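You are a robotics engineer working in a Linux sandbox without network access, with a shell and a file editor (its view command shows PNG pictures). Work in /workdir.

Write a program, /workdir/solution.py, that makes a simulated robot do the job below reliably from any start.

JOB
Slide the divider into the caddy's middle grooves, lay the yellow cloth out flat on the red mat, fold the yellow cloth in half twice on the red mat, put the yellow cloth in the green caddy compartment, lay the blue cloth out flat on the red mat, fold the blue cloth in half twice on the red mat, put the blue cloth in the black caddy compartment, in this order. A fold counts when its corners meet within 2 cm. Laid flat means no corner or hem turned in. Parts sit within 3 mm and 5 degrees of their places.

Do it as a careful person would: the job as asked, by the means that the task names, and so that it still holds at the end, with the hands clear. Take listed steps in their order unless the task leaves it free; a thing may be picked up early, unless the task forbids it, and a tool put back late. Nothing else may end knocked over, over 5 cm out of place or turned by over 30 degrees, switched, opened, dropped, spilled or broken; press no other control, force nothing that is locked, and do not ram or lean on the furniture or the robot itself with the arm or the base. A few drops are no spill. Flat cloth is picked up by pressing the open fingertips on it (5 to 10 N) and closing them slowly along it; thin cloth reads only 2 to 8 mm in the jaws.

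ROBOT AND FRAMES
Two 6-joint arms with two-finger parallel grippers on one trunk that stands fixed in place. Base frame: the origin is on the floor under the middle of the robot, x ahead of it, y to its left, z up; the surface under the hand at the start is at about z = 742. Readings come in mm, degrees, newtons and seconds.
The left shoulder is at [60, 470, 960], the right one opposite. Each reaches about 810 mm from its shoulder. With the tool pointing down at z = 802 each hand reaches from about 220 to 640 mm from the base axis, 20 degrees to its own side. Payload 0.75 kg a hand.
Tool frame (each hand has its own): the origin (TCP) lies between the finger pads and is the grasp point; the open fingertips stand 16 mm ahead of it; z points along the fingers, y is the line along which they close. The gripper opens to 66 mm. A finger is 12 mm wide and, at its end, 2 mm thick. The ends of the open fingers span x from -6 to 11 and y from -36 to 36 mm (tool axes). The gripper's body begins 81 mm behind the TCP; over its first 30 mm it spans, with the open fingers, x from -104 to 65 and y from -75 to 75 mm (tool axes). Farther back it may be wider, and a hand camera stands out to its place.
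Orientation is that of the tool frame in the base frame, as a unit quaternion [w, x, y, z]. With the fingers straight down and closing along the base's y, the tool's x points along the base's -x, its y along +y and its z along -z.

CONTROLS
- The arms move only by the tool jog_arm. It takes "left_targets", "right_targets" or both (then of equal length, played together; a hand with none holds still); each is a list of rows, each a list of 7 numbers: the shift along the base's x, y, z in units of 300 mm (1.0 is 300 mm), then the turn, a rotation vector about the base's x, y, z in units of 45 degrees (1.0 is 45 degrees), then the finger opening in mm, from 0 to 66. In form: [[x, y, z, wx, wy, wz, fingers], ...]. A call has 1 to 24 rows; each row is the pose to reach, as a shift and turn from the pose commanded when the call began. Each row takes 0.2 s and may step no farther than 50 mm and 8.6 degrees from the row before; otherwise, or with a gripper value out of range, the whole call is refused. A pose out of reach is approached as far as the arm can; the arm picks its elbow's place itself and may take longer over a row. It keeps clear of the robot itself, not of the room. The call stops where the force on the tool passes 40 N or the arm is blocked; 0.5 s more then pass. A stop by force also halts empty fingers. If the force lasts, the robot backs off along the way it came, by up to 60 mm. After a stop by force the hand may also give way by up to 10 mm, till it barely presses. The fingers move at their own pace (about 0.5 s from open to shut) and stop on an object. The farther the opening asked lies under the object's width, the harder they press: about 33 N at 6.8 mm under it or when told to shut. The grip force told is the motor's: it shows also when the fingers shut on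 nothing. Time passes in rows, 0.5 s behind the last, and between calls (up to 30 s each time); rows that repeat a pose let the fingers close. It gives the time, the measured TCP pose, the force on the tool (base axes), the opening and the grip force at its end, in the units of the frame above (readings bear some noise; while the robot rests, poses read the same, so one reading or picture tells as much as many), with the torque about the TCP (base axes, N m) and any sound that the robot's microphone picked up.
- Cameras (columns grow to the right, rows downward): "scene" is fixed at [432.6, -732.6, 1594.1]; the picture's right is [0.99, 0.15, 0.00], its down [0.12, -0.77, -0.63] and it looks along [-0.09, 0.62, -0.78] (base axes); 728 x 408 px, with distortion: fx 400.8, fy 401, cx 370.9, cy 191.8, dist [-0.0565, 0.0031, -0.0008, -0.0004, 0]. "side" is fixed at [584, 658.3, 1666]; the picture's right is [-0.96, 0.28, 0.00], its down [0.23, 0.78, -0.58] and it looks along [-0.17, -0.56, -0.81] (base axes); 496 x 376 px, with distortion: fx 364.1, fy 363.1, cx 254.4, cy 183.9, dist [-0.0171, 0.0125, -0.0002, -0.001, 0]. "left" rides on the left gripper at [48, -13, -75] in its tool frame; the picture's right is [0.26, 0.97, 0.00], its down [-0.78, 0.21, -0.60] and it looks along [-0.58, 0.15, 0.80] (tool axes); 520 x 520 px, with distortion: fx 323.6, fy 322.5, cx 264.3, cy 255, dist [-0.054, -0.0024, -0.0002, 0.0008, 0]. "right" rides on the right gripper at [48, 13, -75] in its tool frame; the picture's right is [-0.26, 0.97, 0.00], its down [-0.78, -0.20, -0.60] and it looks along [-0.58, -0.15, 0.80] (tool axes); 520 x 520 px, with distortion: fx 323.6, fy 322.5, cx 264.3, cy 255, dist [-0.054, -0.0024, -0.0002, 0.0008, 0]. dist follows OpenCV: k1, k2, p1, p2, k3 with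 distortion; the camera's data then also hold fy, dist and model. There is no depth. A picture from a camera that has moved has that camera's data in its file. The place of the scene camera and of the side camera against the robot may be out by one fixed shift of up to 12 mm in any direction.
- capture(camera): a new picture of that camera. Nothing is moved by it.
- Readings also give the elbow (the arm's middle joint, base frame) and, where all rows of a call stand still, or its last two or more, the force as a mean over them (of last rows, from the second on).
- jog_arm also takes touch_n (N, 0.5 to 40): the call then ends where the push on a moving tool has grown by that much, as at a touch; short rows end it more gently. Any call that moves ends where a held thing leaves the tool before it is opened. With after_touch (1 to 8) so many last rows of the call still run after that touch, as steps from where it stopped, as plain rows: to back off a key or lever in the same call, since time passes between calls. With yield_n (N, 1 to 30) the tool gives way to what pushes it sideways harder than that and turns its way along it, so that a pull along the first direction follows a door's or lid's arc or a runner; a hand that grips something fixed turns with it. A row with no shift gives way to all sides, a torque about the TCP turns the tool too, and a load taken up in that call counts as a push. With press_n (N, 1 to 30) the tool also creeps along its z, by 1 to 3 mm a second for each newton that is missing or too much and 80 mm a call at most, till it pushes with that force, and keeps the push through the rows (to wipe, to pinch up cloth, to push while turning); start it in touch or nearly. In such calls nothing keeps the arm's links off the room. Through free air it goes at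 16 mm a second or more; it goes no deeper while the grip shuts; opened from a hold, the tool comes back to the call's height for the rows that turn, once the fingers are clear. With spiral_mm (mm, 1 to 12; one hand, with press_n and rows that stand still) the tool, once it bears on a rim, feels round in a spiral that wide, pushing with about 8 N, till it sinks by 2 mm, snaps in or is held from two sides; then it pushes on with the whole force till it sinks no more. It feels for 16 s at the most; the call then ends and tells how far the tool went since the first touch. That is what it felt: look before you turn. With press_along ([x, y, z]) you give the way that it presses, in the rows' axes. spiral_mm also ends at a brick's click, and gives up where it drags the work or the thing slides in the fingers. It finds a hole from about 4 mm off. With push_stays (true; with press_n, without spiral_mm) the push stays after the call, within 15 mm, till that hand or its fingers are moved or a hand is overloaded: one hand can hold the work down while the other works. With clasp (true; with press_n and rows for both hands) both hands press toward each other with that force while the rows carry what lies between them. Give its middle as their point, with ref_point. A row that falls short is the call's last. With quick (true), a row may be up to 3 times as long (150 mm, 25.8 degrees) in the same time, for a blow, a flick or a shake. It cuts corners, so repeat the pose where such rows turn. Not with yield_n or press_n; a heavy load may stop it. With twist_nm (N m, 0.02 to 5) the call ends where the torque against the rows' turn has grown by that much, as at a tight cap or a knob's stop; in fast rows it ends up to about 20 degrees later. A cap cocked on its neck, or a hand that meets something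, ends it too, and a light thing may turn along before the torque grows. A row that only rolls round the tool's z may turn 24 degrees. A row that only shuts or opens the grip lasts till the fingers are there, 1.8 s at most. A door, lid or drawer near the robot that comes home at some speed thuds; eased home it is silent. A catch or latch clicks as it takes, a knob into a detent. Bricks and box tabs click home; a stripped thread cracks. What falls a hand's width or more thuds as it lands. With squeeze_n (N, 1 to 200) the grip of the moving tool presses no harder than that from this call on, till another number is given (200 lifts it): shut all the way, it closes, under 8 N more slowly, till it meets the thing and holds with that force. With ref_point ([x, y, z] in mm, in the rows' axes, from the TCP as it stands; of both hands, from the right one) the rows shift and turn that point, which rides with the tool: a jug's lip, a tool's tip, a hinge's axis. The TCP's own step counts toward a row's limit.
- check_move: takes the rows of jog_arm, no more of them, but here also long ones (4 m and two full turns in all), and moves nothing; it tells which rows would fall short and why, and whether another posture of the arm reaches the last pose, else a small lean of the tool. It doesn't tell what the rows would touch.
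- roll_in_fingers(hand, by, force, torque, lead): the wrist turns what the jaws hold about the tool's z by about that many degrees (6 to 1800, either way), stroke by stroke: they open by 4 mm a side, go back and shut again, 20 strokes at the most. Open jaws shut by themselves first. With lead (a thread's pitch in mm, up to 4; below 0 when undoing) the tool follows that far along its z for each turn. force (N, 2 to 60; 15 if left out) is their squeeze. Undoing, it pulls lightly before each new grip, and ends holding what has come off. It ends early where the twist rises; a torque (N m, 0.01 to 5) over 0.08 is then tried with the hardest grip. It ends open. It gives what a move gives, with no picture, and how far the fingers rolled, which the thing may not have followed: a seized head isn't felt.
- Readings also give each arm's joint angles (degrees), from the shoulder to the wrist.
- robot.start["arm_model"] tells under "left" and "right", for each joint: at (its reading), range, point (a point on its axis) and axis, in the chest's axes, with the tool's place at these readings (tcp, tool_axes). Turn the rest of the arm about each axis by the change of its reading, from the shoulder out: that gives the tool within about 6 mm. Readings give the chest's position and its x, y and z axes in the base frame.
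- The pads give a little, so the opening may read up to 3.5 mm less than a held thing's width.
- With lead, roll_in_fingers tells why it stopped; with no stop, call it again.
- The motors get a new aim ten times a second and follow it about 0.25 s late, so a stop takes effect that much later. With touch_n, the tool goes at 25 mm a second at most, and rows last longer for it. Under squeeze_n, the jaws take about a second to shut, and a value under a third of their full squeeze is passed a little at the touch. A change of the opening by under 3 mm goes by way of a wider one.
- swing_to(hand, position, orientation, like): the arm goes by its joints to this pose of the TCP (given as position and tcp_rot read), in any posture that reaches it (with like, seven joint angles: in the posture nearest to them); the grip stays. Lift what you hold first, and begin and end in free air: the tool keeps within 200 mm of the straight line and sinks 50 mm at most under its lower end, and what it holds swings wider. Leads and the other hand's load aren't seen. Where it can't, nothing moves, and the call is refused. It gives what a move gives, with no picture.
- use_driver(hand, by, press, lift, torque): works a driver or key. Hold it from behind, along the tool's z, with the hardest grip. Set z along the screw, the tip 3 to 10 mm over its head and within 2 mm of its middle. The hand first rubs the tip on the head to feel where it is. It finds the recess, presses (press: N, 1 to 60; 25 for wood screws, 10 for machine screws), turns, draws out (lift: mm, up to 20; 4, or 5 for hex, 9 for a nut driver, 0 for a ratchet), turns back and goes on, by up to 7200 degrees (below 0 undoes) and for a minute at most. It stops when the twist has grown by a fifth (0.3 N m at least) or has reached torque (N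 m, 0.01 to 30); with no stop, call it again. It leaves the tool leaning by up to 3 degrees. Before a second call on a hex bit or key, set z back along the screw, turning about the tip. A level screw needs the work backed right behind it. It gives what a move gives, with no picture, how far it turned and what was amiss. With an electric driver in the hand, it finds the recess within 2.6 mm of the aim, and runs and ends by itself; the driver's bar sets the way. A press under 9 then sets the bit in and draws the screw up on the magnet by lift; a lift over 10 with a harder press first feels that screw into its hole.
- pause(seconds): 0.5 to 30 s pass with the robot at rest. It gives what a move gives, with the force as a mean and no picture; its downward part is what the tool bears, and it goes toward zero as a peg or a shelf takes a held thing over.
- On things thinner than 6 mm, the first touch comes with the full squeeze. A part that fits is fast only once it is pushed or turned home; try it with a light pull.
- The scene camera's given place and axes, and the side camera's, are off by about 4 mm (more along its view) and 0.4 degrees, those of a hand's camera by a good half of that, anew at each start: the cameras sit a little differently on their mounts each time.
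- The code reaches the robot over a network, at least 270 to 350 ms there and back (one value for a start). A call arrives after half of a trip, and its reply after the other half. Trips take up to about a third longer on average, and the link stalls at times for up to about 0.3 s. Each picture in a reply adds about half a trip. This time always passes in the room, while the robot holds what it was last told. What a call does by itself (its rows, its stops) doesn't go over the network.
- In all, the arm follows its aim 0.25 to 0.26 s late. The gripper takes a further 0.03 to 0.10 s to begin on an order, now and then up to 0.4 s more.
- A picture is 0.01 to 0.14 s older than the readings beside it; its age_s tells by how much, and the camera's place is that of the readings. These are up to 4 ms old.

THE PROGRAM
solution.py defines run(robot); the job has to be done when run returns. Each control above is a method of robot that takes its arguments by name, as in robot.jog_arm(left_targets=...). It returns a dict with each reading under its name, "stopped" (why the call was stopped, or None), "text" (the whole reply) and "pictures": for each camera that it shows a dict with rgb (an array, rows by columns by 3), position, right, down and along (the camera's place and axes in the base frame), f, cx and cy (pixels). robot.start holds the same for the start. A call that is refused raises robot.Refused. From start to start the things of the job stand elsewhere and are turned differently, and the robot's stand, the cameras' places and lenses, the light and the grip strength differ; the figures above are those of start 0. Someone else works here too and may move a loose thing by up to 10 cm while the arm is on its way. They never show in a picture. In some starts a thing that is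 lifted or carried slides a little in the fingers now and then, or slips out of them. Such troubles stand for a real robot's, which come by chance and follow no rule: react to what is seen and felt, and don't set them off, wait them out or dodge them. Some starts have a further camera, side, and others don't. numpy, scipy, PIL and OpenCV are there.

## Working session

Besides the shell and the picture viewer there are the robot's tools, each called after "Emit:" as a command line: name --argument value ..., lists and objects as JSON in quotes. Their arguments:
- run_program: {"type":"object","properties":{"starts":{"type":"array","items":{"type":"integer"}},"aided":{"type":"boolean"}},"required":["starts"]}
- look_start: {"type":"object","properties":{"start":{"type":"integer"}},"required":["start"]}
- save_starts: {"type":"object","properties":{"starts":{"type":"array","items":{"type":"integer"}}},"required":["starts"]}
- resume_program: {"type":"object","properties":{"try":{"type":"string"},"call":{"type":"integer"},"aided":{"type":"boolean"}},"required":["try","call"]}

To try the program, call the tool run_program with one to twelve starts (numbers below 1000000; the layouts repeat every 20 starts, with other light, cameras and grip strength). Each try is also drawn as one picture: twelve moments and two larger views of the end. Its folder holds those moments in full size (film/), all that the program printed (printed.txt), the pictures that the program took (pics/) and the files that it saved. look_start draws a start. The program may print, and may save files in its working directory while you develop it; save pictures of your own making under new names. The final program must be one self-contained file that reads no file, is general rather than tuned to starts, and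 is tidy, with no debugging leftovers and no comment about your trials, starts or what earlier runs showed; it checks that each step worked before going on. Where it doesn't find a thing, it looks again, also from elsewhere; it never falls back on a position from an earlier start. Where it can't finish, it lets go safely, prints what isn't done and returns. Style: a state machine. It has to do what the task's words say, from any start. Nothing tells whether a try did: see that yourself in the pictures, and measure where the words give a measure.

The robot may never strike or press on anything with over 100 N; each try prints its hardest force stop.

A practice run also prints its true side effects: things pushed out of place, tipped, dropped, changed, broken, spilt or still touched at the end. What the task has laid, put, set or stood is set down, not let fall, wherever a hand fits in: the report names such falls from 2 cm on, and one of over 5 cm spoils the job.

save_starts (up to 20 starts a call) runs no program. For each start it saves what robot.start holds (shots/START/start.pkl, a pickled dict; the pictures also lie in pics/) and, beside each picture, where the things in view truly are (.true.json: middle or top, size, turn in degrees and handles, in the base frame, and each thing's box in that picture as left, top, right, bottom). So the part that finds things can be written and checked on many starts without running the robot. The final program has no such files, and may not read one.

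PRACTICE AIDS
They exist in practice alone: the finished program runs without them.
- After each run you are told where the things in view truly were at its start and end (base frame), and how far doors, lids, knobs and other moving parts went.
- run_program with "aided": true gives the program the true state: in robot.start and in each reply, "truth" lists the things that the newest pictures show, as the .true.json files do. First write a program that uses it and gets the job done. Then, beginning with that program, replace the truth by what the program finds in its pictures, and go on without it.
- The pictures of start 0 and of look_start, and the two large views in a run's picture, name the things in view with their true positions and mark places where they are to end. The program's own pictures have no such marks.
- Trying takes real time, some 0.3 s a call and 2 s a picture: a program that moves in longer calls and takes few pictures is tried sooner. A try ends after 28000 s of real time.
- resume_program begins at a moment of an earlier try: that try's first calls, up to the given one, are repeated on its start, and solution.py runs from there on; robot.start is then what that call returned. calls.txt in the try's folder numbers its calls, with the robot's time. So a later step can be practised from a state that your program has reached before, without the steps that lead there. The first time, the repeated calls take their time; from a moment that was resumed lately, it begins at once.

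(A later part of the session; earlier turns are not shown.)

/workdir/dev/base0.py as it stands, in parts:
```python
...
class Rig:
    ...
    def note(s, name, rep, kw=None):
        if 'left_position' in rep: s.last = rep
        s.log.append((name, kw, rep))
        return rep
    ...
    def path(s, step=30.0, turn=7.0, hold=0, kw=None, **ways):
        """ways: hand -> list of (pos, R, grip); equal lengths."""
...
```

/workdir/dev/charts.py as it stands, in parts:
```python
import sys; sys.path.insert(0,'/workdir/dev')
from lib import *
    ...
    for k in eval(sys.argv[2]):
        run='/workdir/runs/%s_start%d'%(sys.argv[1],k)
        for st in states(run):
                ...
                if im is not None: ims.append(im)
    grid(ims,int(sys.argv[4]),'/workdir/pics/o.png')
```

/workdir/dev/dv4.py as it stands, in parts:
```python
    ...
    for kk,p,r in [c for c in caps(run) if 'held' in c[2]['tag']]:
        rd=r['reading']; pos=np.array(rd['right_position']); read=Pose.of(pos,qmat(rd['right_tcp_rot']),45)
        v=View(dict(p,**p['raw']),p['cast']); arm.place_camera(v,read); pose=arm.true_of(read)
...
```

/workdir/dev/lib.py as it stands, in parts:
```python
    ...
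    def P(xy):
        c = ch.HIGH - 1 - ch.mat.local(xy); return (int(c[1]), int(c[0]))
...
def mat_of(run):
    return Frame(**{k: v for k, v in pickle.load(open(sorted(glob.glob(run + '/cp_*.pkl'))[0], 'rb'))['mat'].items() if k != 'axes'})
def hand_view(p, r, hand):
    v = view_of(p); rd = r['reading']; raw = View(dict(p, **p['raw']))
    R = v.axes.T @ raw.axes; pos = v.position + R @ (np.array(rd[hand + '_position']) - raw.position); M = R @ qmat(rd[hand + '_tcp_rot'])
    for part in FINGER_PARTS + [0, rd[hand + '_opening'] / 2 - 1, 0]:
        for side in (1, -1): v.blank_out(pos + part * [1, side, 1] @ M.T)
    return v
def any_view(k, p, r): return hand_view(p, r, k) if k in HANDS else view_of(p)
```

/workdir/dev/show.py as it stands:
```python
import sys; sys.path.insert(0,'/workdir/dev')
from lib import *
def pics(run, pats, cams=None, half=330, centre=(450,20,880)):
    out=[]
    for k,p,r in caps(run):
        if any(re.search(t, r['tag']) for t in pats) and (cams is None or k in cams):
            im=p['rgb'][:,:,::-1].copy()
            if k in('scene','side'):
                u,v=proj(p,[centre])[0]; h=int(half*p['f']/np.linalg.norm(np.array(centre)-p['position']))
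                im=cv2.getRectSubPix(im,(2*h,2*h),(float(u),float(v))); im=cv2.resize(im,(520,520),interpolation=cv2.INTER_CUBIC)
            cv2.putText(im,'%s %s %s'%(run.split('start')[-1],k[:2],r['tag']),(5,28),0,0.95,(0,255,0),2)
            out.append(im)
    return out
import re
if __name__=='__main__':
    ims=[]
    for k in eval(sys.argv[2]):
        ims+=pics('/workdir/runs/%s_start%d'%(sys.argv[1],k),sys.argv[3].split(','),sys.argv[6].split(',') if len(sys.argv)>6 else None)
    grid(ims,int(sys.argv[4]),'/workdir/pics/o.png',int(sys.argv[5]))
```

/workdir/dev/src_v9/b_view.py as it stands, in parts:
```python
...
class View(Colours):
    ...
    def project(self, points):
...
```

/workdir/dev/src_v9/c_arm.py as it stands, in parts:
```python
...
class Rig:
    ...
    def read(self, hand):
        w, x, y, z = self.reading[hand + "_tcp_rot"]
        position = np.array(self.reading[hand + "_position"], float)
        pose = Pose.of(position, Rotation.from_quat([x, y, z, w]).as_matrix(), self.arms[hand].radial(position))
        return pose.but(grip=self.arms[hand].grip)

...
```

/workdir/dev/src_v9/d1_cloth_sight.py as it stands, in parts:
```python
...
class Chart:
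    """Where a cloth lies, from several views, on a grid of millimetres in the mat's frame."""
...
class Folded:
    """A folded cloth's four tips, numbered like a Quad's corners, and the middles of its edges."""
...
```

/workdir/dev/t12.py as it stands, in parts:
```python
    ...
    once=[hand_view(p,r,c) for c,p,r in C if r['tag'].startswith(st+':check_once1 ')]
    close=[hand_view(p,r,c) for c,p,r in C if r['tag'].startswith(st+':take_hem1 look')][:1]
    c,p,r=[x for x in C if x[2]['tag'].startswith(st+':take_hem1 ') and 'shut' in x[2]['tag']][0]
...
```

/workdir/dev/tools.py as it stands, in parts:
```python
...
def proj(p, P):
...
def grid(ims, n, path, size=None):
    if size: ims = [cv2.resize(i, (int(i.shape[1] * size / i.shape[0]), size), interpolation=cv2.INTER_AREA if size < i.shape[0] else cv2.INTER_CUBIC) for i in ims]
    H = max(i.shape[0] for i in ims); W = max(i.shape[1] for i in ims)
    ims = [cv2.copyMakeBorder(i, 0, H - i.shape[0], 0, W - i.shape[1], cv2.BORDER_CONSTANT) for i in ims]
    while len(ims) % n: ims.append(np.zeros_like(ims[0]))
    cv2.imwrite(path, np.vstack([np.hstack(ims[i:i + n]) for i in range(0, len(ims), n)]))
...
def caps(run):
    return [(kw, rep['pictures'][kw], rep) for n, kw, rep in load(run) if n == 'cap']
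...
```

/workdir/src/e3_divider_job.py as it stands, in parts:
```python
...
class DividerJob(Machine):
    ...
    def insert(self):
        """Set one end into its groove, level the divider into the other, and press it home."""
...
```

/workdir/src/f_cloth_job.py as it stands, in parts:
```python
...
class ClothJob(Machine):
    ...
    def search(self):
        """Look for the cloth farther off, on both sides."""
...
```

```bash
cd /workdir/dev; cat > t22.py <<'EOF'
import sys; sys.path.insert(0,'/workdir/dev')
from lib import *
import re
# zoom of fixed cameras on the hands: RUN starts tagRegex ncols size
ims=[]
for k in eval(sys.argv[2]):
    run='/workdir/runs/%s_start%d'%(sys.argv[1],k)
    for c,p,r in caps(run):
        if re.search(sys.argv[3],r['tag']) and c in ('scene','side'):
            rd=r['reading']; P=np.array(rd['right_position'],float)
            if 'fold' in r['tag']: P=(P+np.array(rd['left_position']))/2
            P[2]=max(P[2]-80,770); u,v=proj(p,[P])[0]; h=int(135*p['f']/np.linalg.norm(P-p['position']))
            im=cv2.resize(cv2.getRectSubPix(p['rgb'][:,:,::-1].copy(),(2*h,2*h),(float(u),float(v))),(420,420),interpolation=cv2.INTER_CUBIC); im=(255*(im/255.)**0.8).astype(np.uint8)
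            cv2.putText(im,'%s %s %s'%(k,c,r['tag'].split()[0]),(5,20),0,0.7,(0,255,0),2); ims.append(im)
grid(ims,int(sys.argv[4]),'/workdir/pics/o.png',int(sys.argv[5]))
EOF
rm -f ../pics/o.png; python t22.py 029 "[210,215,219,220]" "hang" 5 330; cp ../pics/o.png ../pics/o1.png; python charts.py 030 "[222,224,225,226,227,228,229,230,231,232,233]" "check_twice1$" 6 0.6; sed -n '/def draw_chart/,/^def /p' lib.py
```

```text
def draw_chart(ch, views, scale=0.6, marks=()):
    local = np.stack(np.meshgrid(*map(np.arange, ch.LOW, ch.HIGH), indexing="ij"), axis=-1)
    pts = np.concatenate([ch.mat.world(local), np.full((*local.shape[:2], 1), 743.5)], axis=-1)
    acc = np.zeros((*pts.shape[:2], 3)); W = np.zeros(pts.shape[:2]) + 1e-12
    for v in views:
        px = v.project(pts.reshape(-1, 3)).astype(np.float32).reshape(*pts.shape[:2], 2)
        im = cv2.remap(v.rgb, px, None, cv2.INTER_CUBIC); c = v.colours_at(pts)
        good = (c.is_mat() | c.is_table() | c.is_blue() | (c.blue < -0.5) & (c.bright > 35) | (c.bright > 90))
        w = (v.sharpness_at(pts) * (0.02 * (c.bright > 0) + cv2.GaussianBlur(morph(good, cv2.MORPH_CLOSE, 4).astype(np.float32), (0, 0), 2))) ** 4
        acc += w[..., None] * im; W += w
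    im = np.clip(acc / W[..., None] * 1.15, 0, 255).astype(np.uint8)[::-1, ::-1, ::-1].copy()
    def P(xy):
        c = ch.HIGH - 1 - ch.mat.local(xy); return (int(c[1]), int(c[0]))
    if ch.area > 500:
        o, free = ch.outline()
        for p, f in zip(o[::4], free[::4]): cv2.circle(im, P(p), 1, (0, 255, 0) if f else (255, 0, 255), -1)
        for c in ch.corners():
            cv2.circle(im, P(c.tip), 6, (255, 255, 255), 1); cv2.putText(im, '%.0f/%.1f' % (c.angle, c.doubt), P(c.tip - 12 * c.inward), 0, 0.55, (255, 255, 255), 2)
    for m in marks: cv2.drawMarker(im, P(m), (255, 255, 0), 0, 14, 2)
    return cv2.resize(im, None, fx=scale, fy=scale, interpolation=cv2.INTER_AREA)
def mat_of(run):
```

View /workdir/pics/o1.png

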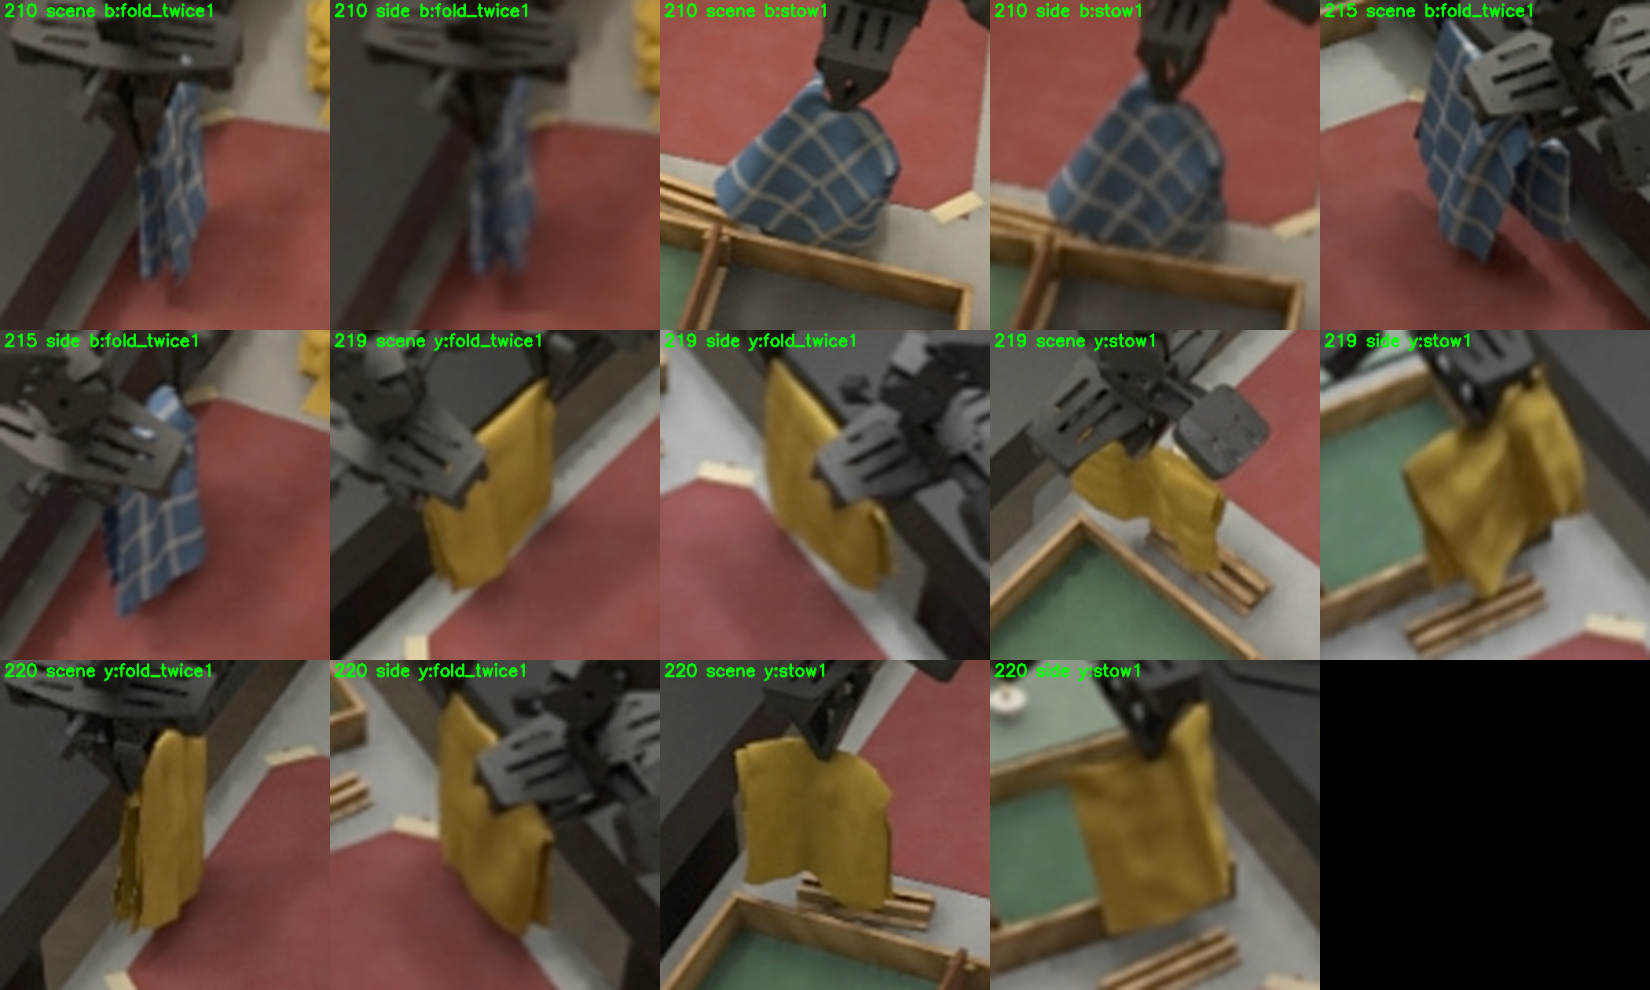

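```bash
cd /workdir/dev; for k in 227 229 231 233; do echo "--- $k"; awk '/== .:check_twice.* peel/{f=1} f' ../runs/030_start$k/trace.txt | grep -E "^==|PINCH" | sed -E 's/np.float64//g; s/ real=[0-9]+//; s/^== .://; s/PINCH .:[a-z_0-9]+/P/; s/, \[[-0-9., ]*\]\)/)/g; s/ -> [a-z_]+//' | tr '\n' ';' | cut -c1-900; echo; done; echo 223; grep -E "fold_twice1|take_hem1" ../runs/030_start223/trace.txt | sed -E 's/F\[[^]]*\]//g; s/ +/ /g; s/^#[0-9]+ .://' | cut -c1-170 | tail -22; echo 224; grep -E "d:(insert|grasp|check|reseat)" ../runs/030_start224/trace.txt | sed -E 's/ +/ /g; s/^#[0-9]+ .://' | grep -E "^==|press_down|stop" | cut -c1-190; rm -f ../pics/o.png; python - <<'EOF'
import sys; sys.path.insert(0,'/workdir/dev')
from show import *
ims=[]
for k in (227,229,231,233):
    run='/workdir/runs/030_start%d'%k
    sts=[l.split()[1] for l in open(run+'/trace.txt') if l.startswith('==') and '->' in l]
    i=[j for j,s in enumerate(sts) if 'peel' in s][0]
    t=[s for s in sts[i:] if 'take_tail' in s][:3]
    for s in t:
        ims+=pics(run,['^'+s+' see'],['left'])[:1]+pics(run,['^'+s+' see'],['scene'],260,(480,-20,780))[:1]
grid(ims,6,'/workdir/pics/o.png',300)
EOF
```

```text
--- 227

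--- 229
check_twice3 t=535 17.9k [130 170  92 134] b[13 32 10 19] ;P True [('right', 2.2, 33.0)];take_packet3 t=557  (27, 4, 3, 0, 2.2, 1.4);check_twice4 t=571 17.6k [129 181  85 139] b[ 7 23 10 21] ;P False [('right', 0.0, 27.1)];P True [('right', 1.8, 18.9)];peel1 t=618  ;draw_out4 t=642  ;take_tail4 t=646  (2.5, -0.1, 192);draw_out5 t=678  ;take_tail5 t=682  (2.4, 0.7, 185);draw_out6 t=716  ;== CLOCK;take_tail6 t=716  ;

--- 231
check_twice1 t=359 24.4k [147 145 133 149] b[ 6  6  7 26] ;P True [('right', 2.2, 22.9)];peel1 t=389  ;draw_out2 t=413  ;take_tail2 t=417  (2.0, 0.1, 216);draw_out3 t=440  ;P True [('left', 1.7, 23.6)];take_tail3 t=470  (1.1, -0.2, 222);draw_out4 t=492  ;take_tail4 t=496  (3.2, 2.2, 196);draw_out5 t=518  ;take_tail5 t=522  (2.2, 0.3, 223);draw_out6 t=545  ;take_tail6 t=549  (2.9, 0.9, 199);draw_out7 t=571  ;P True [('right', 1.7, 16.7)];take_tail7 t=608  (1.5, -0.1, 228);draw_out8 t=632  ;take_tail8 t=635  (1.7, -0.2, 304);draw_out9 t=658  ;take_tail9 t=662  (3.0, -0.4, 298);draw_out10 t=686  ;P True [('left', 1.9, 23.1)];take_tail10 t=717  (1.5, -0.3, 299);== CLOCK;take_neighbour2 t=717  ;

--- 233
check_twice7 t=525 11.5k [175  93 127  33] b[23 22 23  3] ;P True [('right', 3.3, 32.9)];peel1 t=548  ;draw_out2 t=571  ;take_tail2 t=575  None;draw_out3 t=607  ;take_tail3 t=611  None;draw_out4 t=642  ;take_tail4 t=646  None;draw_out5 t=669  ;take_tail5 t=678  None;inspect5 t=681 16k [103 200 129 101] m31 r24 ;P True [('right', 1.8, 32.8)];take_any2 t=711  ([134.0, -20.0], 0.9);== CLOCK;draw_out6 t=711  ;

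223
fold_twice1 pinch_surely.pinch.pinch.touch_down t=390.9 n5 | l tip[452. 87. 795.3] aim[445.5 90.7 780.1] yaw92 lean[-0. -1.] o48.2 g0
fold_twice1 pinch_surely.pinch.pinch.touch_down t=393.0 n6 | l tip[439.5 91.4 763.8] aim[437.5 90.8 761.2] yaw91 lean[-1. -0.] o48.2 g0
fold_twice1 pinch_surely.pinch.pinch.touch_down t=394.8 n4 | l tip[431.6 91.2 745.4] aim[429.4 91. 742.2] yaw92 lean[-1. -0.] o48.2 g1
fold_twice1 pinch_surely.pinch.pinch t=404.5 n14 | l tip[436.3 91.7 743.1] aim[431.6 91.2 745.4] yaw92 lean[-1. -1.] o5.4 g4
fold_twice1 pinch_surely.pinch.pinch t=406.2 n3 | l tip[435.5 91.7 743.1] aim[436.3 91.7 743.1] yaw92 lean[-1. -0.] o0.3 g28
PINCH b:fold_twice1 False [('left', 0.3, 27.9, [5.6, 1.5, 0.1])]
fold_twice1 pinch_surely.unpinch t=409.6 n8 | l tip[424.3 87.9 743.8] aim[435.5 91.7 743.1] yaw91 lean[-2. 0.] o47.6 g0
fold_twice1 pinch_surely.unpinch.lift_off t=411.0 n2 | l tip[418.6 94.5 775. ] aim[423.9 88.7 792.9] yaw91 lean[-4. 2.] o48.6 g0
fold_twice1 pinch_surely.pinch.pinch.touch_down t=412.9 n5 | l tip[452.4 86.3 791.8] aim[445.7 87.7 780.1] yaw92 lean[ 2. -1.] o48.6 g0
fold_twice1 pinch_surely.pinch.pinch.touch_down t=414.8 n5 | l tip[441.3 87.5 767.6] aim[437.6 87.8 761.2] yaw92 lean[ 1. -0.] o48.6 g0
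fold_twice1 pinch_surely.pinch.pinch.touch_down t=416.5 n4 | l tip[429.8 88.2 743.6] aim[429.6 88. 742.2] yaw91 lean[1. 1.] o48.6 g0
fold_twice1 pinch_surely.pinch.pinch t=426.0 n14 | l tip[427.9 84.5 743.6] aim[429.8 88.2 743.6] yaw91 lean[1. 0.] o6.3 g22
fold_twice1 pinch_surely.pinch.pinch t=432.3 n3 | l tip[428.8 84.3 743.3] aim[427.9 84.5 743.6] yaw91 lean[1. 0.] o6.9 g17
fold_twice1 pinch_surely.pinch.pinch t=434.1 n3 | l tip[429.5 84. 743.4] aim[428.8 84.3 743.3] yaw91 lean[2. 0.] o7.7 g18
PINCH b:fold_twice1 True [('left', 7.7, 17.9, [-0.5, -3.1, 0.4])]
fold_twice1 pinch_surely.unpinch t=437.1 n8 | l tip[433.6 87.4 743.7] aim[429.5 84. 743.4] yaw92 lean[ 2. -0.] o47.1 g0
fold_twice1 pinch_surely.unpinch.lift_off t=438.4 n2 | l tip[422.5 94.6 768.4] aim[433.3 88.2 792.8] yaw92 lean[-1. 2.] o47.4 g0
fold_twice1 put_hem_back.park t=444.0 n23 | l tip[ 352.7 389.1 1048.3] aim[ 347.7 401.8 1033. ] yaw-45 lean[-4. 1.] o47.4 g0
fold_twice1 put_hem_back t=445.8 n5 | r tip[433.5 -50. 746.1] aim[433.8 -50.7 742.4] yaw91 lean[0. 1.] o1.4 g32
fold_twice1 put_hem_back.unpinch t=448.6 n8 | r tip[438.2 -49.4 743.2] aim[433.5 -50. 746.1] yaw91 lean[1. 1.] o48.2 g0
fold_twice1 put_hem_back.unpinch.lift_off t=449.9 n2 | r tip[432. -56.5 765.1] aim[438.4 -49.7 792.9] yaw91 lean[-1. -1.] o48.2 g0
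== b:fold_twice1 -> check_once t=450 real=1277 
224
== d:grasp1 -> carry t=47 real=77 
insert1 press_down t=69.0 n10 | r tip[ 444.8 -371.1 782. ] aim[ 445.2 -371.7 781.6] yaw90 lean[ 0. -1.] F[-2. -1. 9.] o4.5 g33
== d:insert1 -> reseat t=69 real=116 
reseat1 press_down t=79.5 n10 | r tip[373.3 -49.1 759.8] aim[373.3 -49.4 765.7] yaw88 lean[1. 1.] F[-2. -2. 10.] o4.9 g33
== d:reseat1 -> carry t=83 real=135 
insert2 press_down t=106.5 n10 | r tip[ 448.9 -376.8 775.7] aim[ 448.6 -377.2 775.6] yaw90 lean[ 1. -1.] F[-5. -3. 10.] o4.7 g33
== d:insert2 -> reseat t=106 real=169 
reseat2 press_down t=117.1 n10 | r tip[375.3 -45.8 752.8] aim[374.8 -46.6 759.2] yaw89 lean[1. 1.] F[-1. -2. 9.] o5.0 g33
== d:reseat2 -> carry t=121 real=187 
insert3 press_down t=142.3 n10 | r tip[ 443. -376.5 779.2] aim[ 443.5 -377.4 778.9] yaw90 lean[ 0. -1.] F[-3. -3. 9.] o4.8 g34
== d:insert3 -> reseat t=142 real=217 
reseat3 press_down t=152.8 n10 | r tip[376.2 -48.2 756.1] aim[377.5 -47.7 761.6] yaw89 lean[1. 0.] F[-5. -6. 8.] o4.6 g33
== d:reseat3 -> carry t=157 real=234 
insert4 press_down t=183.0 n10 | r tip[ 449.7 -378.8 778.2] aim[ 449.6 -379.2 778.2] yaw90 lean[ 1. -0.] F[-6. -2. 8.] o4.9 g33
== d:insert4 -> reseat t=183 real=270 
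reseat4 press_down t=193.7 n10 | r tip[376.2 -47.5 754.9] aim[376.1 -48.3 764.4] yaw89 lean[1. 1.] F[-1. -3. 11.] o4.7 g33
== d:reseat4 -> carry t=198 real=285 
insert5 press_down t=218.8 n10 | r tip[ 447.3 -377.5 784. ] aim[ 447.4 -377.9 783.8] yaw90 lean[ 1. -0.] F[-2. -1. 9.] o4.8 g33
== d:insert5 -> reseat t=219 real=316 
reseat5 press_down t=229.3 n10 | r tip[374.4 -48. 761. ] aim[374.1 -48. 765.3] yaw89 lean[1. 0.] F[-2. -3. 9.] o4.8 g33
== d:reseat5 -> carry t=234 real=333 
insert6 press_down t=258.5 n10 | r tip[ 448.2 -379.8 759.2] aim[ 446.7 -380. 773.2] yaw90 lean[ 1. -0.] F[-1. -1. 10.] o4.6 g33
== d:insert6 -> check t=262 real=369 
== d:check1 -> done t=268 real=378 
== d:check1 -> stow_blue t=268 real=378 
```

View /workdir/pics/o.png

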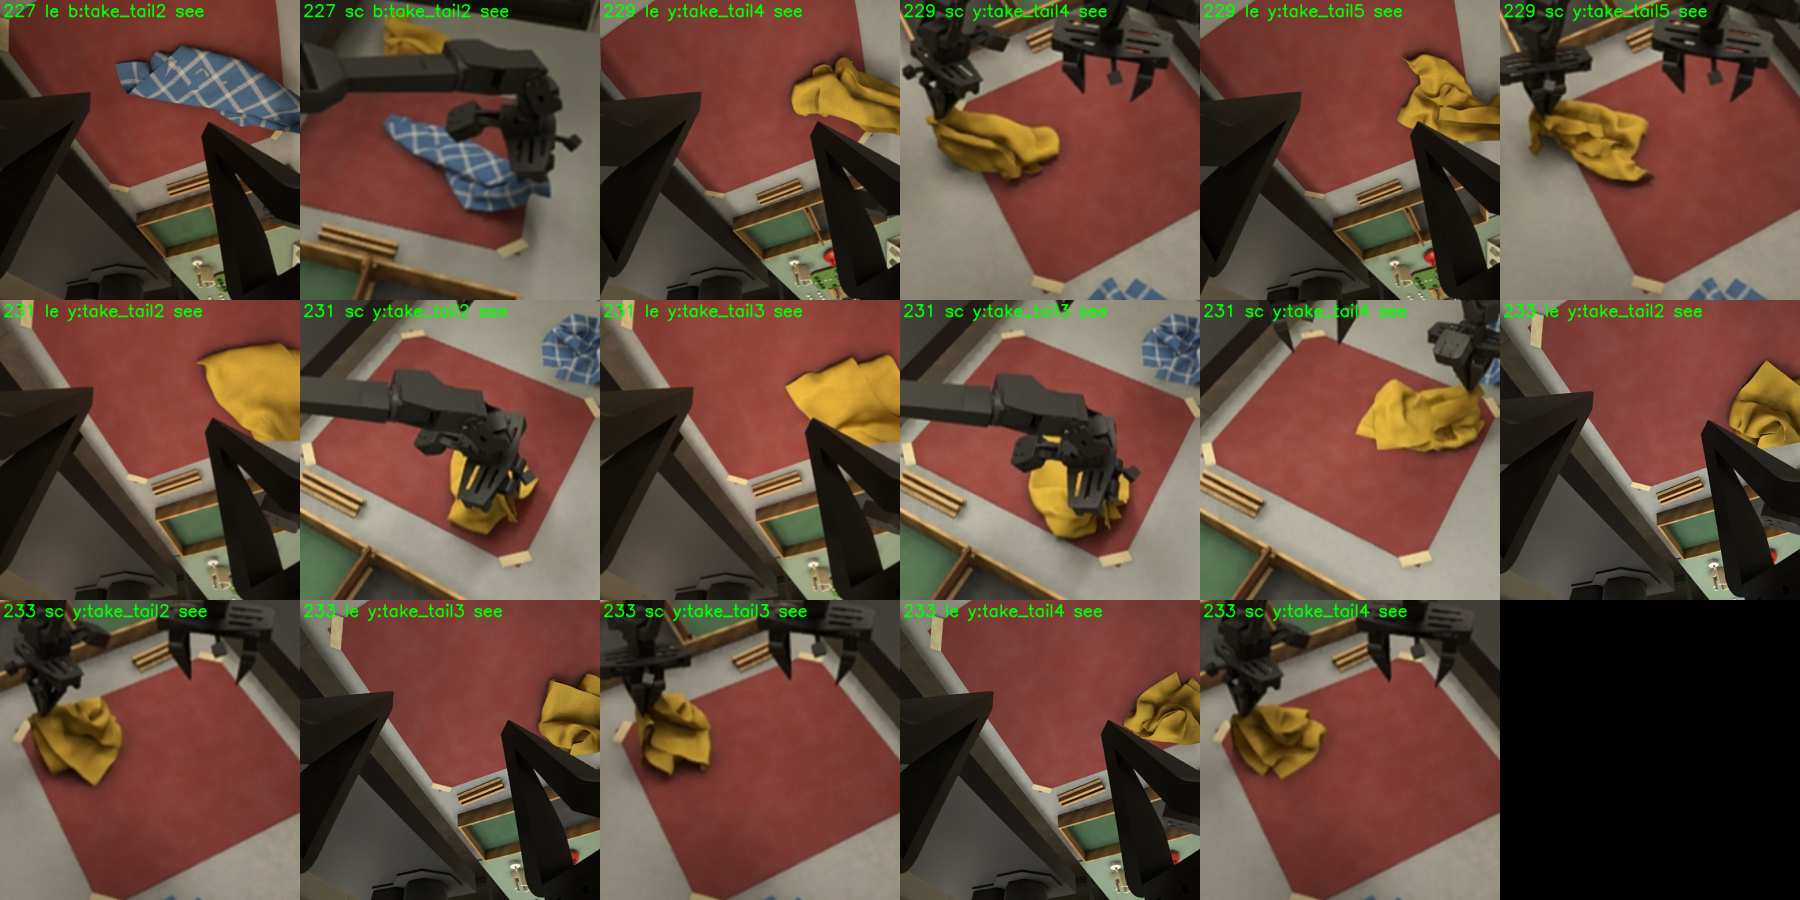

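```bash
cd /workdir/dev; rm -f ../pics/o.png; python - <<'EOF'
import sys; sys.path.insert(0,'/workdir/dev')
from show import *
ims=[]
for r in ('029_start210','029_start219','029_start220','030_start229','030_start225','029_start215','030_start231','030_start233','030_start230','030_start224','030_start223'):
    ims+=pics('/workdir/runs/'+r,['fold_twice1 .*shut'],['left'])
for r in ('030_start231','030_start233'):
    ims+=pics('/workdir/runs/'+r,['check_twice1 see'],['left'])
grid(ims,5,'/workdir/pics/o.png',360)
EOF
grep -E "d:insert[126]" ../runs/030_start224/trace.txt | sed -E 's/ +/ /g; s/^#[0-9]+ .://; s/ t=[0-9.]+ n[0-9]+//' | cut -c1-150; grep calibrated -A3 ../runs/030_start224/trace.txt | head -2 | cut -c1-300
```

```text
insert1 | r tip[ 447.2 -363.1 836.3] aim[ 445.8 -363.9 830.5] yaw90 lean[1. 7.] F[0. 1. 1.] o4.7 g33
insert1 | r tip[ 445.4 -366.5 822.3] aim[ 445.8 -365.4 822.5] yaw90 lean[0. 7.] F[ 1. -1. 2.] o4.7 g33
insert1 settle | r tip[ 445.3 -366.2 817.3] aim[ 445.8 -365.4 816.5] yaw90 lean[0. 7.] F[1. 1. 1.] o4.7 g33
insert1 settle | r tip[ 446.6 -366.7 816.4] aim[ 445.8 -365.4 816.5] yaw90 lean[0. 7.] F[ 1. -0. 2.] o4.7 g33
insert1 | r tip[ 446.8 -365.8 803.1] aim[ 445.8 -366. 801.6] yaw91 lean[0. 6.] F[-0. 2. 5.] o4.7 g33
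insert1 | r tip[ 446.6 -370.6 797.6] aim[ 445.9 -370.4 797.5] yaw90 lean[0. 4.] F[-1. -1. 4.] o4.7 g33
insert1 settle | r tip[ 446.1 -370.8 796.5] aim[ 445.9 -371.4 796.5] yaw90 lean[0. 4.] F[0. 0. 4.] o4.7 g33
insert1 | r tip[ 445.2 -371.7 781.6] aim[ 446. -368.4 771.1] yaw90 lean[ 0. -0.] F[-10. -3. 24.] o4.7 g33
insert1 press_down | r tip[ 444.8 -371.1 782. ] aim[ 445.2 -371.7 781.6] yaw90 lean[ 0. -1.] F[-2. -1. 9.] o4.5 g33
== d:insert1 -> reseat t=69 real=116 
insert2 | r tip[ 445.8 -366.3 823.9] aim[ 445.8 -368. 824. ] yaw90 lean[-0. 7.] F[1. 1. 2.] o4.7 g33
insert2 | r tip[ 445.5 -370. 816.5] aim[ 445.8 -369.5 816.1] yaw90 lean[0. 6.] F[0. 0. 2.] o4.7 g33
insert2 settle | r tip[ 446.3 -371.2 810.8] aim[ 445.8 -369.6 810.1] yaw90 lean[0. 6.] F[-0. -0. 1.] o4.7 g32
insert2 | r tip[ 446.9 -370.4 797. ] aim[ 445.8 -370.1 795.1] yaw90 lean[0. 6.] F[1. 1. 5.] o4.7 g33
insert2 | r tip[ 444.3 -374.2 788.3] aim[ 445.9 -374.8 791.1] yaw91 lean[-0. 4.] F[-3. -0. 3.] o4.7 g33
insert2 settle | r tip[ 443.8 -375.4 787.9] aim[ 445.9 -375.8 790.1] yaw90 lean[-0. 4.] F[-3. -1. 1.] o4.7 g33
insert2 settle | r tip[ 443.6 -376.3 787.8] aim[ 445.9 -375.8 790.1] yaw90 lean[-0. 4.] F[-5. -1. 1.] o4.7 g33
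insert2 settle | r tip[ 446.1 -376. 787.7] aim[ 445.9 -375.8 790.1] yaw90 lean[0. 4.] F[-0. 1. 0.] o4.7 g32
insert2 | r tip[ 448.6 -377.2 775.6] aim[ 446. -373.3 764.9] yaw90 lean[ 1. -0.] F[-7. -3. 13.] o4.7 g33
insert2 press_down | r tip[ 448.9 -376.8 775.7] aim[ 448.6 -377.2 775.6] yaw90 lean[ 1. -1.] F[-5. -3. 10.] o4.7 g33
== d:insert2 -> reseat t=106 real=169 
insert6 | r tip[ 445.4 -371. 826.9] aim[ 445.8 -367.9 827.1] yaw90 lean[0. 7.] F[ 0. -1. 2.] o4.6 g33
insert6 | r tip[ 443. -369.2 816.6] aim[ 445.8 -369.4 819.1] yaw90 lean[-1. 6.] F[-2. -1. 1.] o4.6 g33
insert6 settle | r tip[ 446.2 -368.2 814.1] aim[ 445.8 -369.5 813.1] yaw90 lean[0. 6.] F[-2. 0. 2.] o4.6 g33
insert6 | r tip[ 447.4 -368.5 801.1] aim[ 445.8 -370. 798.2] yaw90 lean[0. 6.] F[-1. 0. 4.] o4.6 g33
insert6 | r tip[ 447.1 -369.7 794.1] aim[ 445.9 -374.5 794.4] yaw90 lean[0. 5.] F[1. 1. 3.] o4.6 g32
insert6 settle | r tip[ 444.8 -372.5 792.4] aim[ 445.9 -375.5 793.4] yaw91 lean[-0. 4.] F[0. 3. 3.] o4.6 g33
insert6 settle | r tip[ 444.7 -375.9 791.2] aim[ 445.9 -375.5 793.4] yaw90 lean[-0. 4.] F[2. 3. 1.] o4.6 g33
insert6 settle | r tip[ 444.9 -376.3 791.2] aim[ 445.9 -375.5 793.4] yaw90 lean[-0. 4.] F[ 3. 2. -0.] o4.6 g33
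insert6 settle | r tip[ 444.8 -376.4 791.2] aim[ 445.9 -375.5 793.4] yaw90 lean[-0. 4.] F[ 3. 2. -2.] o4.6 g34
insert6 | r tip[ 446.7 -380. 773.2] aim[ 446. -372.8 768.6] yaw90 lean[ 0. -0.] F[-1. -0. 3.] o4.6 g33
insert6 press_down | r tip[ 448.2 -379.8 759.2] aim[ 446.7 -380. 773.2] yaw90 lean[ 1. -0.] F[-1. -1. 10.] o4.6 g33
insert6 open_and_rise | r tip[ 448.4 -380.8 757.3] aim[ 447.4 -380.8 758.5] yaw90 lean[ 1. -1.] F[ 1. -0. 2.] o35.9 g0
insert6 open_and_rise.lift | r tip[ 448.8 -380.6 825.2] aim[ 454.3 -380. 834.3] yaw89 lean[-1. -1.] F[ 3. 1. -2.] o35.9 g0
== d:insert6 -> check t=262 real=369 
calibrated [441.5  43.3] [ 0.2  0.  -0.4 -1.7  1.4 -0.3 -4.5 -3.5  0.1  1.4 -0.9  0.1 -0.  -0.1  0. ] [  1.4   0.2  -0.1  -4.7  -1.4  -2.7 -14.6  -1.1   0.6  -0.4   0.2  -3.7   0.1   0.2  -0. ] {'scene': array([-1. ,  0.3, -0.9,  0. , -0. , -0. ]), 'side': array([ 0.7, -0.1,  1.8,  0.2, -0.1,  0. ])
== d:find_mat1 -> set_divider t=18 real=39  
```

View /workdir/pics/o.png

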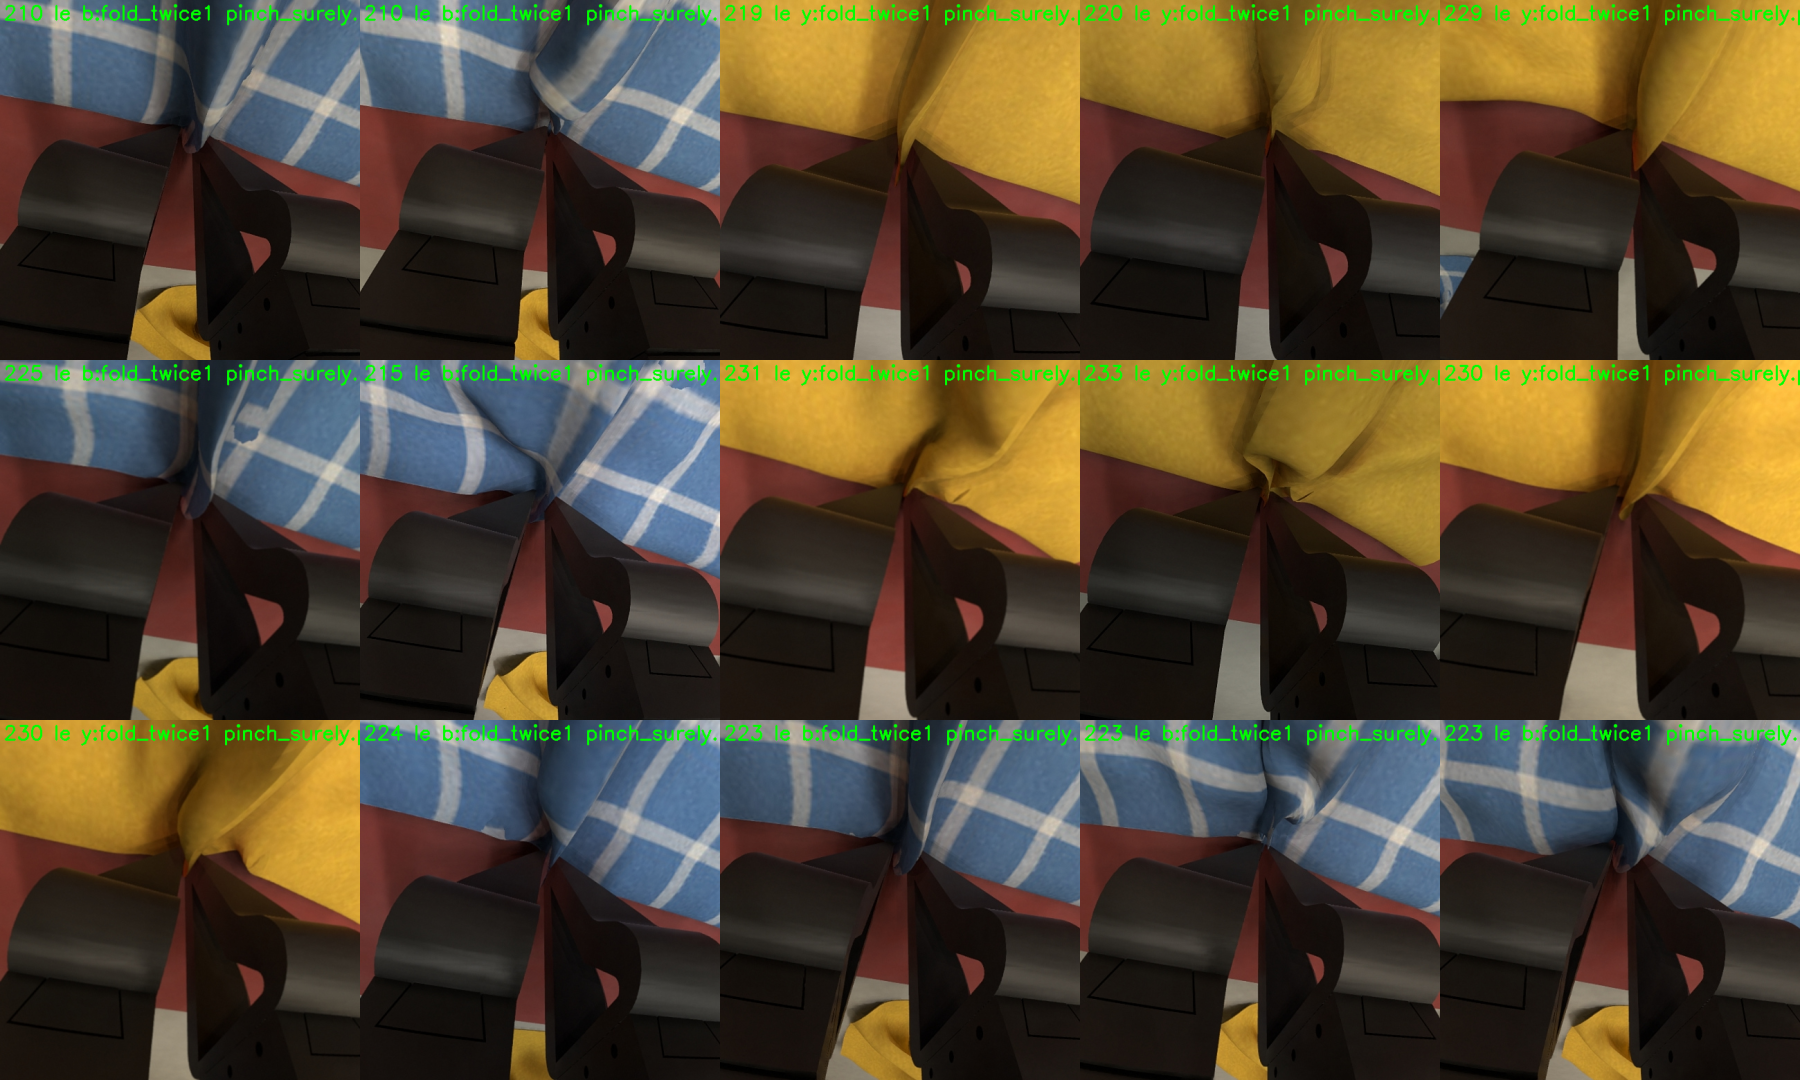

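```bash
cd /workdir/dev; cat > t23.py <<'EOF'
import sys; sys.path.insert(0,'/workdir/dev')
from lib import *
import re
from scipy.signal import find_peaks
def stripes(v, y, xs, z):
    P=np.stack([np.stack([xs,np.full_like(xs,yy),np.full_like(xs,z)],-1) for yy in (y-2,y,y+2)])
    px=v.project(P.reshape(-1,3)).astype(np.float32).reshape(3,-1,2); im=cv2.remap(v.rgb,px,None,cv2.INTER_LINEAR).astype(float).mean(0)
    s=ndimage.gaussian_filter1d(np.where(im[:,2]>0.8*im[:,0],im[:,0]/(im[:,2]+1),0.5)*(im.sum(1)>150),5)
    return xs[find_peaks(s,prominence=0.1)[0]]
ims=[]
for r in sys.argv[1:]:
    run='/workdir/runs/'+r; C=caps(run); mat=mat_of(run); T=open(run+'/trace.txt').read().split('\n')
    col='yellow' if any('y:check_once1' in l for l in T) else 'blue'; s=col[0]
    top=[any_view(*e) for e in C if e[2]['tag'].startswith(s+':check_once1 see')]
    ch=Chart(mat,col,top); F=Folded(ch)
    def landed(st,h):
        ls=[l for l in T if s+':'+st in l and 'pinch.touch_down' in l][2:3]
        m=re.search(r'tip\[([^\]]*)\] aim\[([^\]]*)\]',ls[0]); return [np.array(g.split(),float) for g in m.groups()]
    lt,la=landed('fold_twice1','l'); rt,ra=landed('take_hem1','r')
    print(r,col,'tips x',F.tips[:,0].round(1),'mid hem %.1f crease %.1f'%(F.middles[1][0],F.middles[3][0]),'R aim %.1f land %.1f | L aim %.1f land %.1f'%(ra[0],rt[0],la[0],lt[0]))
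    vl=[any_view(*e) for e in C if e[2]['tag'].strip()==s+':fold_twice1'][0]; vr=[any_view(*e) for e in C if e[2]['tag'].startswith(s+':take_hem1 look')][0]
    if col=='blue':
        xs=np.arange(270,590,0.25)
        a=stripes(top[0],F.middles[3][1]-10,xs,748); b=stripes(top[1],F.middles[1][1]+12,xs,745)
        xs=np.arange(385,475,0.25)
        print('     once crease',a,'hem',b,'\n     before L',stripes(vl,la[1]-5,xs,748),'before R',stripes(vr,ra[1]+8,xs,743.5))
    g=np.stack(np.meshgrid(np.arange(50,-50,-0.3),np.arange(-70,70,0.3),indexing='ij'),-1)[...,::-1]+la[:2]
    px=vl.project(np.c_[g.reshape(-1,2),np.full(g.size//2,746)]).astype(np.float32).reshape(*g.shape[:2],2); im=cv2.remap(vl.rgb[:,:,::-1].copy(),px,None,cv2.INTER_CUBIC)
    for d in (-24,24):
        u,v=(lt[0]+d-la[0]+70)/0.3,(50-(lt[1]-la[1]))/0.3; cv2.rectangle(im,(int(u-3),int(v-20)),(int(u+3),int(v+20)),(0,255,0),1)
    cv2.putText(im,r,(5,20),0,0.7,(0,255,0),2); ims.append(im)
grid(ims,4,'/workdir/pics/o.png')
EOF
rm -f ../pics/o.png; python t23.py 030_start{222,223,224,225,226,227,228,229,230,231,232,233} 029_start{210,215,219,220}
```

```text
030_start222 blue tips x [281.8 285.6 582.1 582.8] mid hem 433.9 crease 432.2 R aim 433.1 land 435.8 | L aim 432.1 land 434.0
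     once crease [283.25 309.5  349.75 389.5  429.75 470.   509.25 548.75 581.5 ] hem [284.5  310.75 350.75 390.25 430.   469.75 509.25 549.25 582.25] 
     before L [399.   426.25 464.5 ] before R [429. 469.]
030_start223 blue tips x [279.7 285.2 580.  580.6] mid hem 432.5 crease 430.4 R aim 432.6 land 434.2 | L aim 429.4 land 427.5
     once crease [281.   306.25 346.5  386.5  426.75 467.   506.25 545.75 578.5 ] hem [283.25 311.   350.75 390.25 430.   469.75 509.   548.75 580.  ] 
     before L [390.75 428.25] before R [427.75 468.  ]
030_start224 blue tips x [283.1 289.8 582.8 583.7] mid hem 436.7 crease 433.6 R aim 435.2 land 437.3 | L aim 432.9 land 434.1
     once crease [284.   309.   349.25 389.   429.5  469.75 509.25 548.75 583.  ] hem [286.   315.75 354.75 393.75 433.25 473.   512.25 552.   585.  ] 
     before L [395.75 432.   473.  ] before R [389.75 430.   470.25]
030_start225 blue tips x [280.2 286.2 582.1 579.4] mid hem 434.5 crease 430.0 R aim 430.4 land 429.2 | L aim 427.0 land 427.8
     once crease [282.   306.75 346.75 386.75 426.5  466.75 506.   546.25 578.5 ] hem [285.5  313.5  352.75 391.5  431.25 471.   510.5  550.5  582.75] 
     before L [388.75 426.5 ] before R [389.25 429.25 469.5 ]
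030_start226 blue tips x [275.2 276.6 572.1 575.5] mid hem 424.4 crease 425.8 R aim 420.8 land 420.5 | L aim 422.5 land 423.2
     once crease [276.75 302.   341.   381.25 421.5  461.5  500.75 540.5  573.5 ] hem [277.   303.25 343.   382.25 421.75 462.   501.5  541.   573.25] 
     before L [423. 459.] before R [419.75 459.75]
030_start227 blue tips x [281.7 284.  577.4 583.6] mid hem 430.2 crease 433.0 R aim 427.1 land 427.3 | L aim 429.4 land 429.6
     once crease [284.5  309.   349.   389.   429.5  469.75 509.   548.75 581.5 ] hem [284.75 310.5  350.25 389.75 429.25 469.   508.25 548.25 581.25] 
     before L [395.   428.   457.25] before R [428.5 468.5]
030_start228 yellow tips x [279.9 287.1 581.4 581.7] mid hem 434.2 crease 430.3 R aim 436.0 land 437.5 | L aim 430.4 land 429.0
030_start229 yellow tips x [279.8 281.7 577.8 577.9] mid hem 429.3 crease 428.5 R aim 426.8 land 427.1 | L aim 429.0 land 429.1
030_start230 yellow tips x [278.4 278.6 577.  579.1] mid hem 428.1 crease 428.6 R aim 428.7 land 429.3 | L aim 428.3 land 428.3
030_start231 yellow tips x [274.5 279.9 576.2 575.4] mid hem 427.8 crease 424.8 R aim 424.5 land 424.9 | L aim 421.8 land 423.8
030_start232 yellow tips x [277.8 283.4 577.  579.1] mid hem 430.0 crease 428.4 R aim 428.5 land 428.9 | L aim 425.2 land 427.5
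030_start233 yellow tips x [279.  285.7 580.5 580.4] mid hem 432.9 crease 429.9 R aim 431.2 land 431.6 | L aim 426.7 land 426.3Traceback (most recent call last):
  File "/workdir/dev/t23.py", line 15, in <module>
    ch=Chart(mat,col,top); F=Folded(ch)
                             ~~~~~~^^^^
  File "/workdir/src/d1_cloth_sight.py", line 152, in __init__
    points, free = chart.outline()
                   ~~~~~~~~~~~~~^^
  File "/workdir/src/d1_cloth_sight.py", line 54, in outline
    contour = max(cv2.findContours(self.mask.astype(np.uint8), cv2.RETR_EXTERNAL, cv2.CHAIN_APPROX_NONE)[0], key=len)
ValueError: max() iterable argument is empty
```

View /workdir/pics/o.png

```text
The path /workdir/pics/o.png does not exist. Please provide a valid path.
```

```bash
cd /workdir/dev; python t23.py 030_start{222,223,224,225,226,227,228,229,230,231,232,233} >/dev/null; for k in 222 223 224 225 226 227 228 229 230 231 232 233; do echo -n "$k "; grep -E "fold_twice1 pinch_surely.pinch.pinch " ../runs/030_start$k/trace.txt | sed -E 's/.* (t=[0-9]+)\.[0-9].*(lean\[[^]]*\]).* (o[0-9.]+ g[0-9]+)/\1 \2 \3/; s/ +/ /g' | tr '\n' '|'; echo; done
```

```text
222 t=368 lean[ 0. -1.] o8.8 g13|t=369 lean[ 0. -1.] o8.8 g12|t=371 lean[ 0. -1.] o2.5 g4|t=373 lean[ 1. -1.] o1.8 g32|
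223 t=371 lean[-0. 0.] o6.1 g24|t=378 lean[-0. 0.] o7.4 g16|t=384 lean[-0. 0.] o8.1 g17|t=404 lean[-1. -1.] o5.4 g4|t=406 lean[-1. -0.] o0.3 g28|t=426 lean[1. 0.] o6.3 g22|t=432 lean[1. 0.] o6.9 g17|t=434 lean[2. 0.] o7.7 g18|
224 t=640 lean[-1. -0.] o8.6 g21|t=641 lean[-1. -0.] o8.6 g21|t=647 lean[-0. -0.] o2.5 g8|t=650 lean[-0. -0.] o1.8 g33|
225 t=390 lean[-0. -0.] o6.7 g22|t=392 lean[ 0. -0.] o8.8 g16|t=394 lean[ 0. -1.] o6.7 g24|
226 t=363 lean[-0. -0.] o5.6 g21|t=366 lean[-0. -0.] o1.8 g28|
227 t=361 lean[-0. -1.] o7.4 g20|t=362 lean[-0. -1.] o7.4 g19|t=364 lean[ 0. -1.] o2.5 g11|t=365 lean[ 0. -1.] o2.2 g26|
228 t=365 lean[ 0. -0.] o7.9 g19|t=366 lean[ 0. -0.] o7.9 g19|t=368 lean[ 0. -0.] o7.9 g18|t=369 lean[ 0. -0.] o8.2 g15|t=389 lean[-0. -1.] o3.8 g7|t=390 lean[-0. -1.] o3.0 g20|
229 t=449 lean[-0. 0.] o1.7 g33|
230 t=393 lean[ 1. -1.] o8.4 g23|t=395 lean[ 1. -1.] o8.3 g22|t=396 lean[ 1. -1.] o8.1 g27|t=398 lean[ 1. -1.] o7.6 g28|t=413 lean[ 0. -2.] o7.3 g22|t=415 lean[ 0. -2.] o2.2 g8|t=417 lean[ 0. -2.] o1.7 g29|
231 t=340 lean[ 1. -1.] o5.1 g4|t=341 lean[ 1. -1.] o2.2 g21|
232 t=360 lean[ 0. -1.] o8.3 g0|t=362 lean[ 1. -1.] o2.1 g27|
233 t=341 lean[ 0. -0.] o8.3 g18|t=342 lean[ 0. -0.] o8.3 g18|t=349 lean[ 0. -1.] o1.9 g10|t=351 lean[ 0. -0.] o1.7 g33|[ WARN:0@7.082] global loadsave.cpp:1063 imwrite_ Unsupported depth image for selected encoder is fallbacked to CV_8U.
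```

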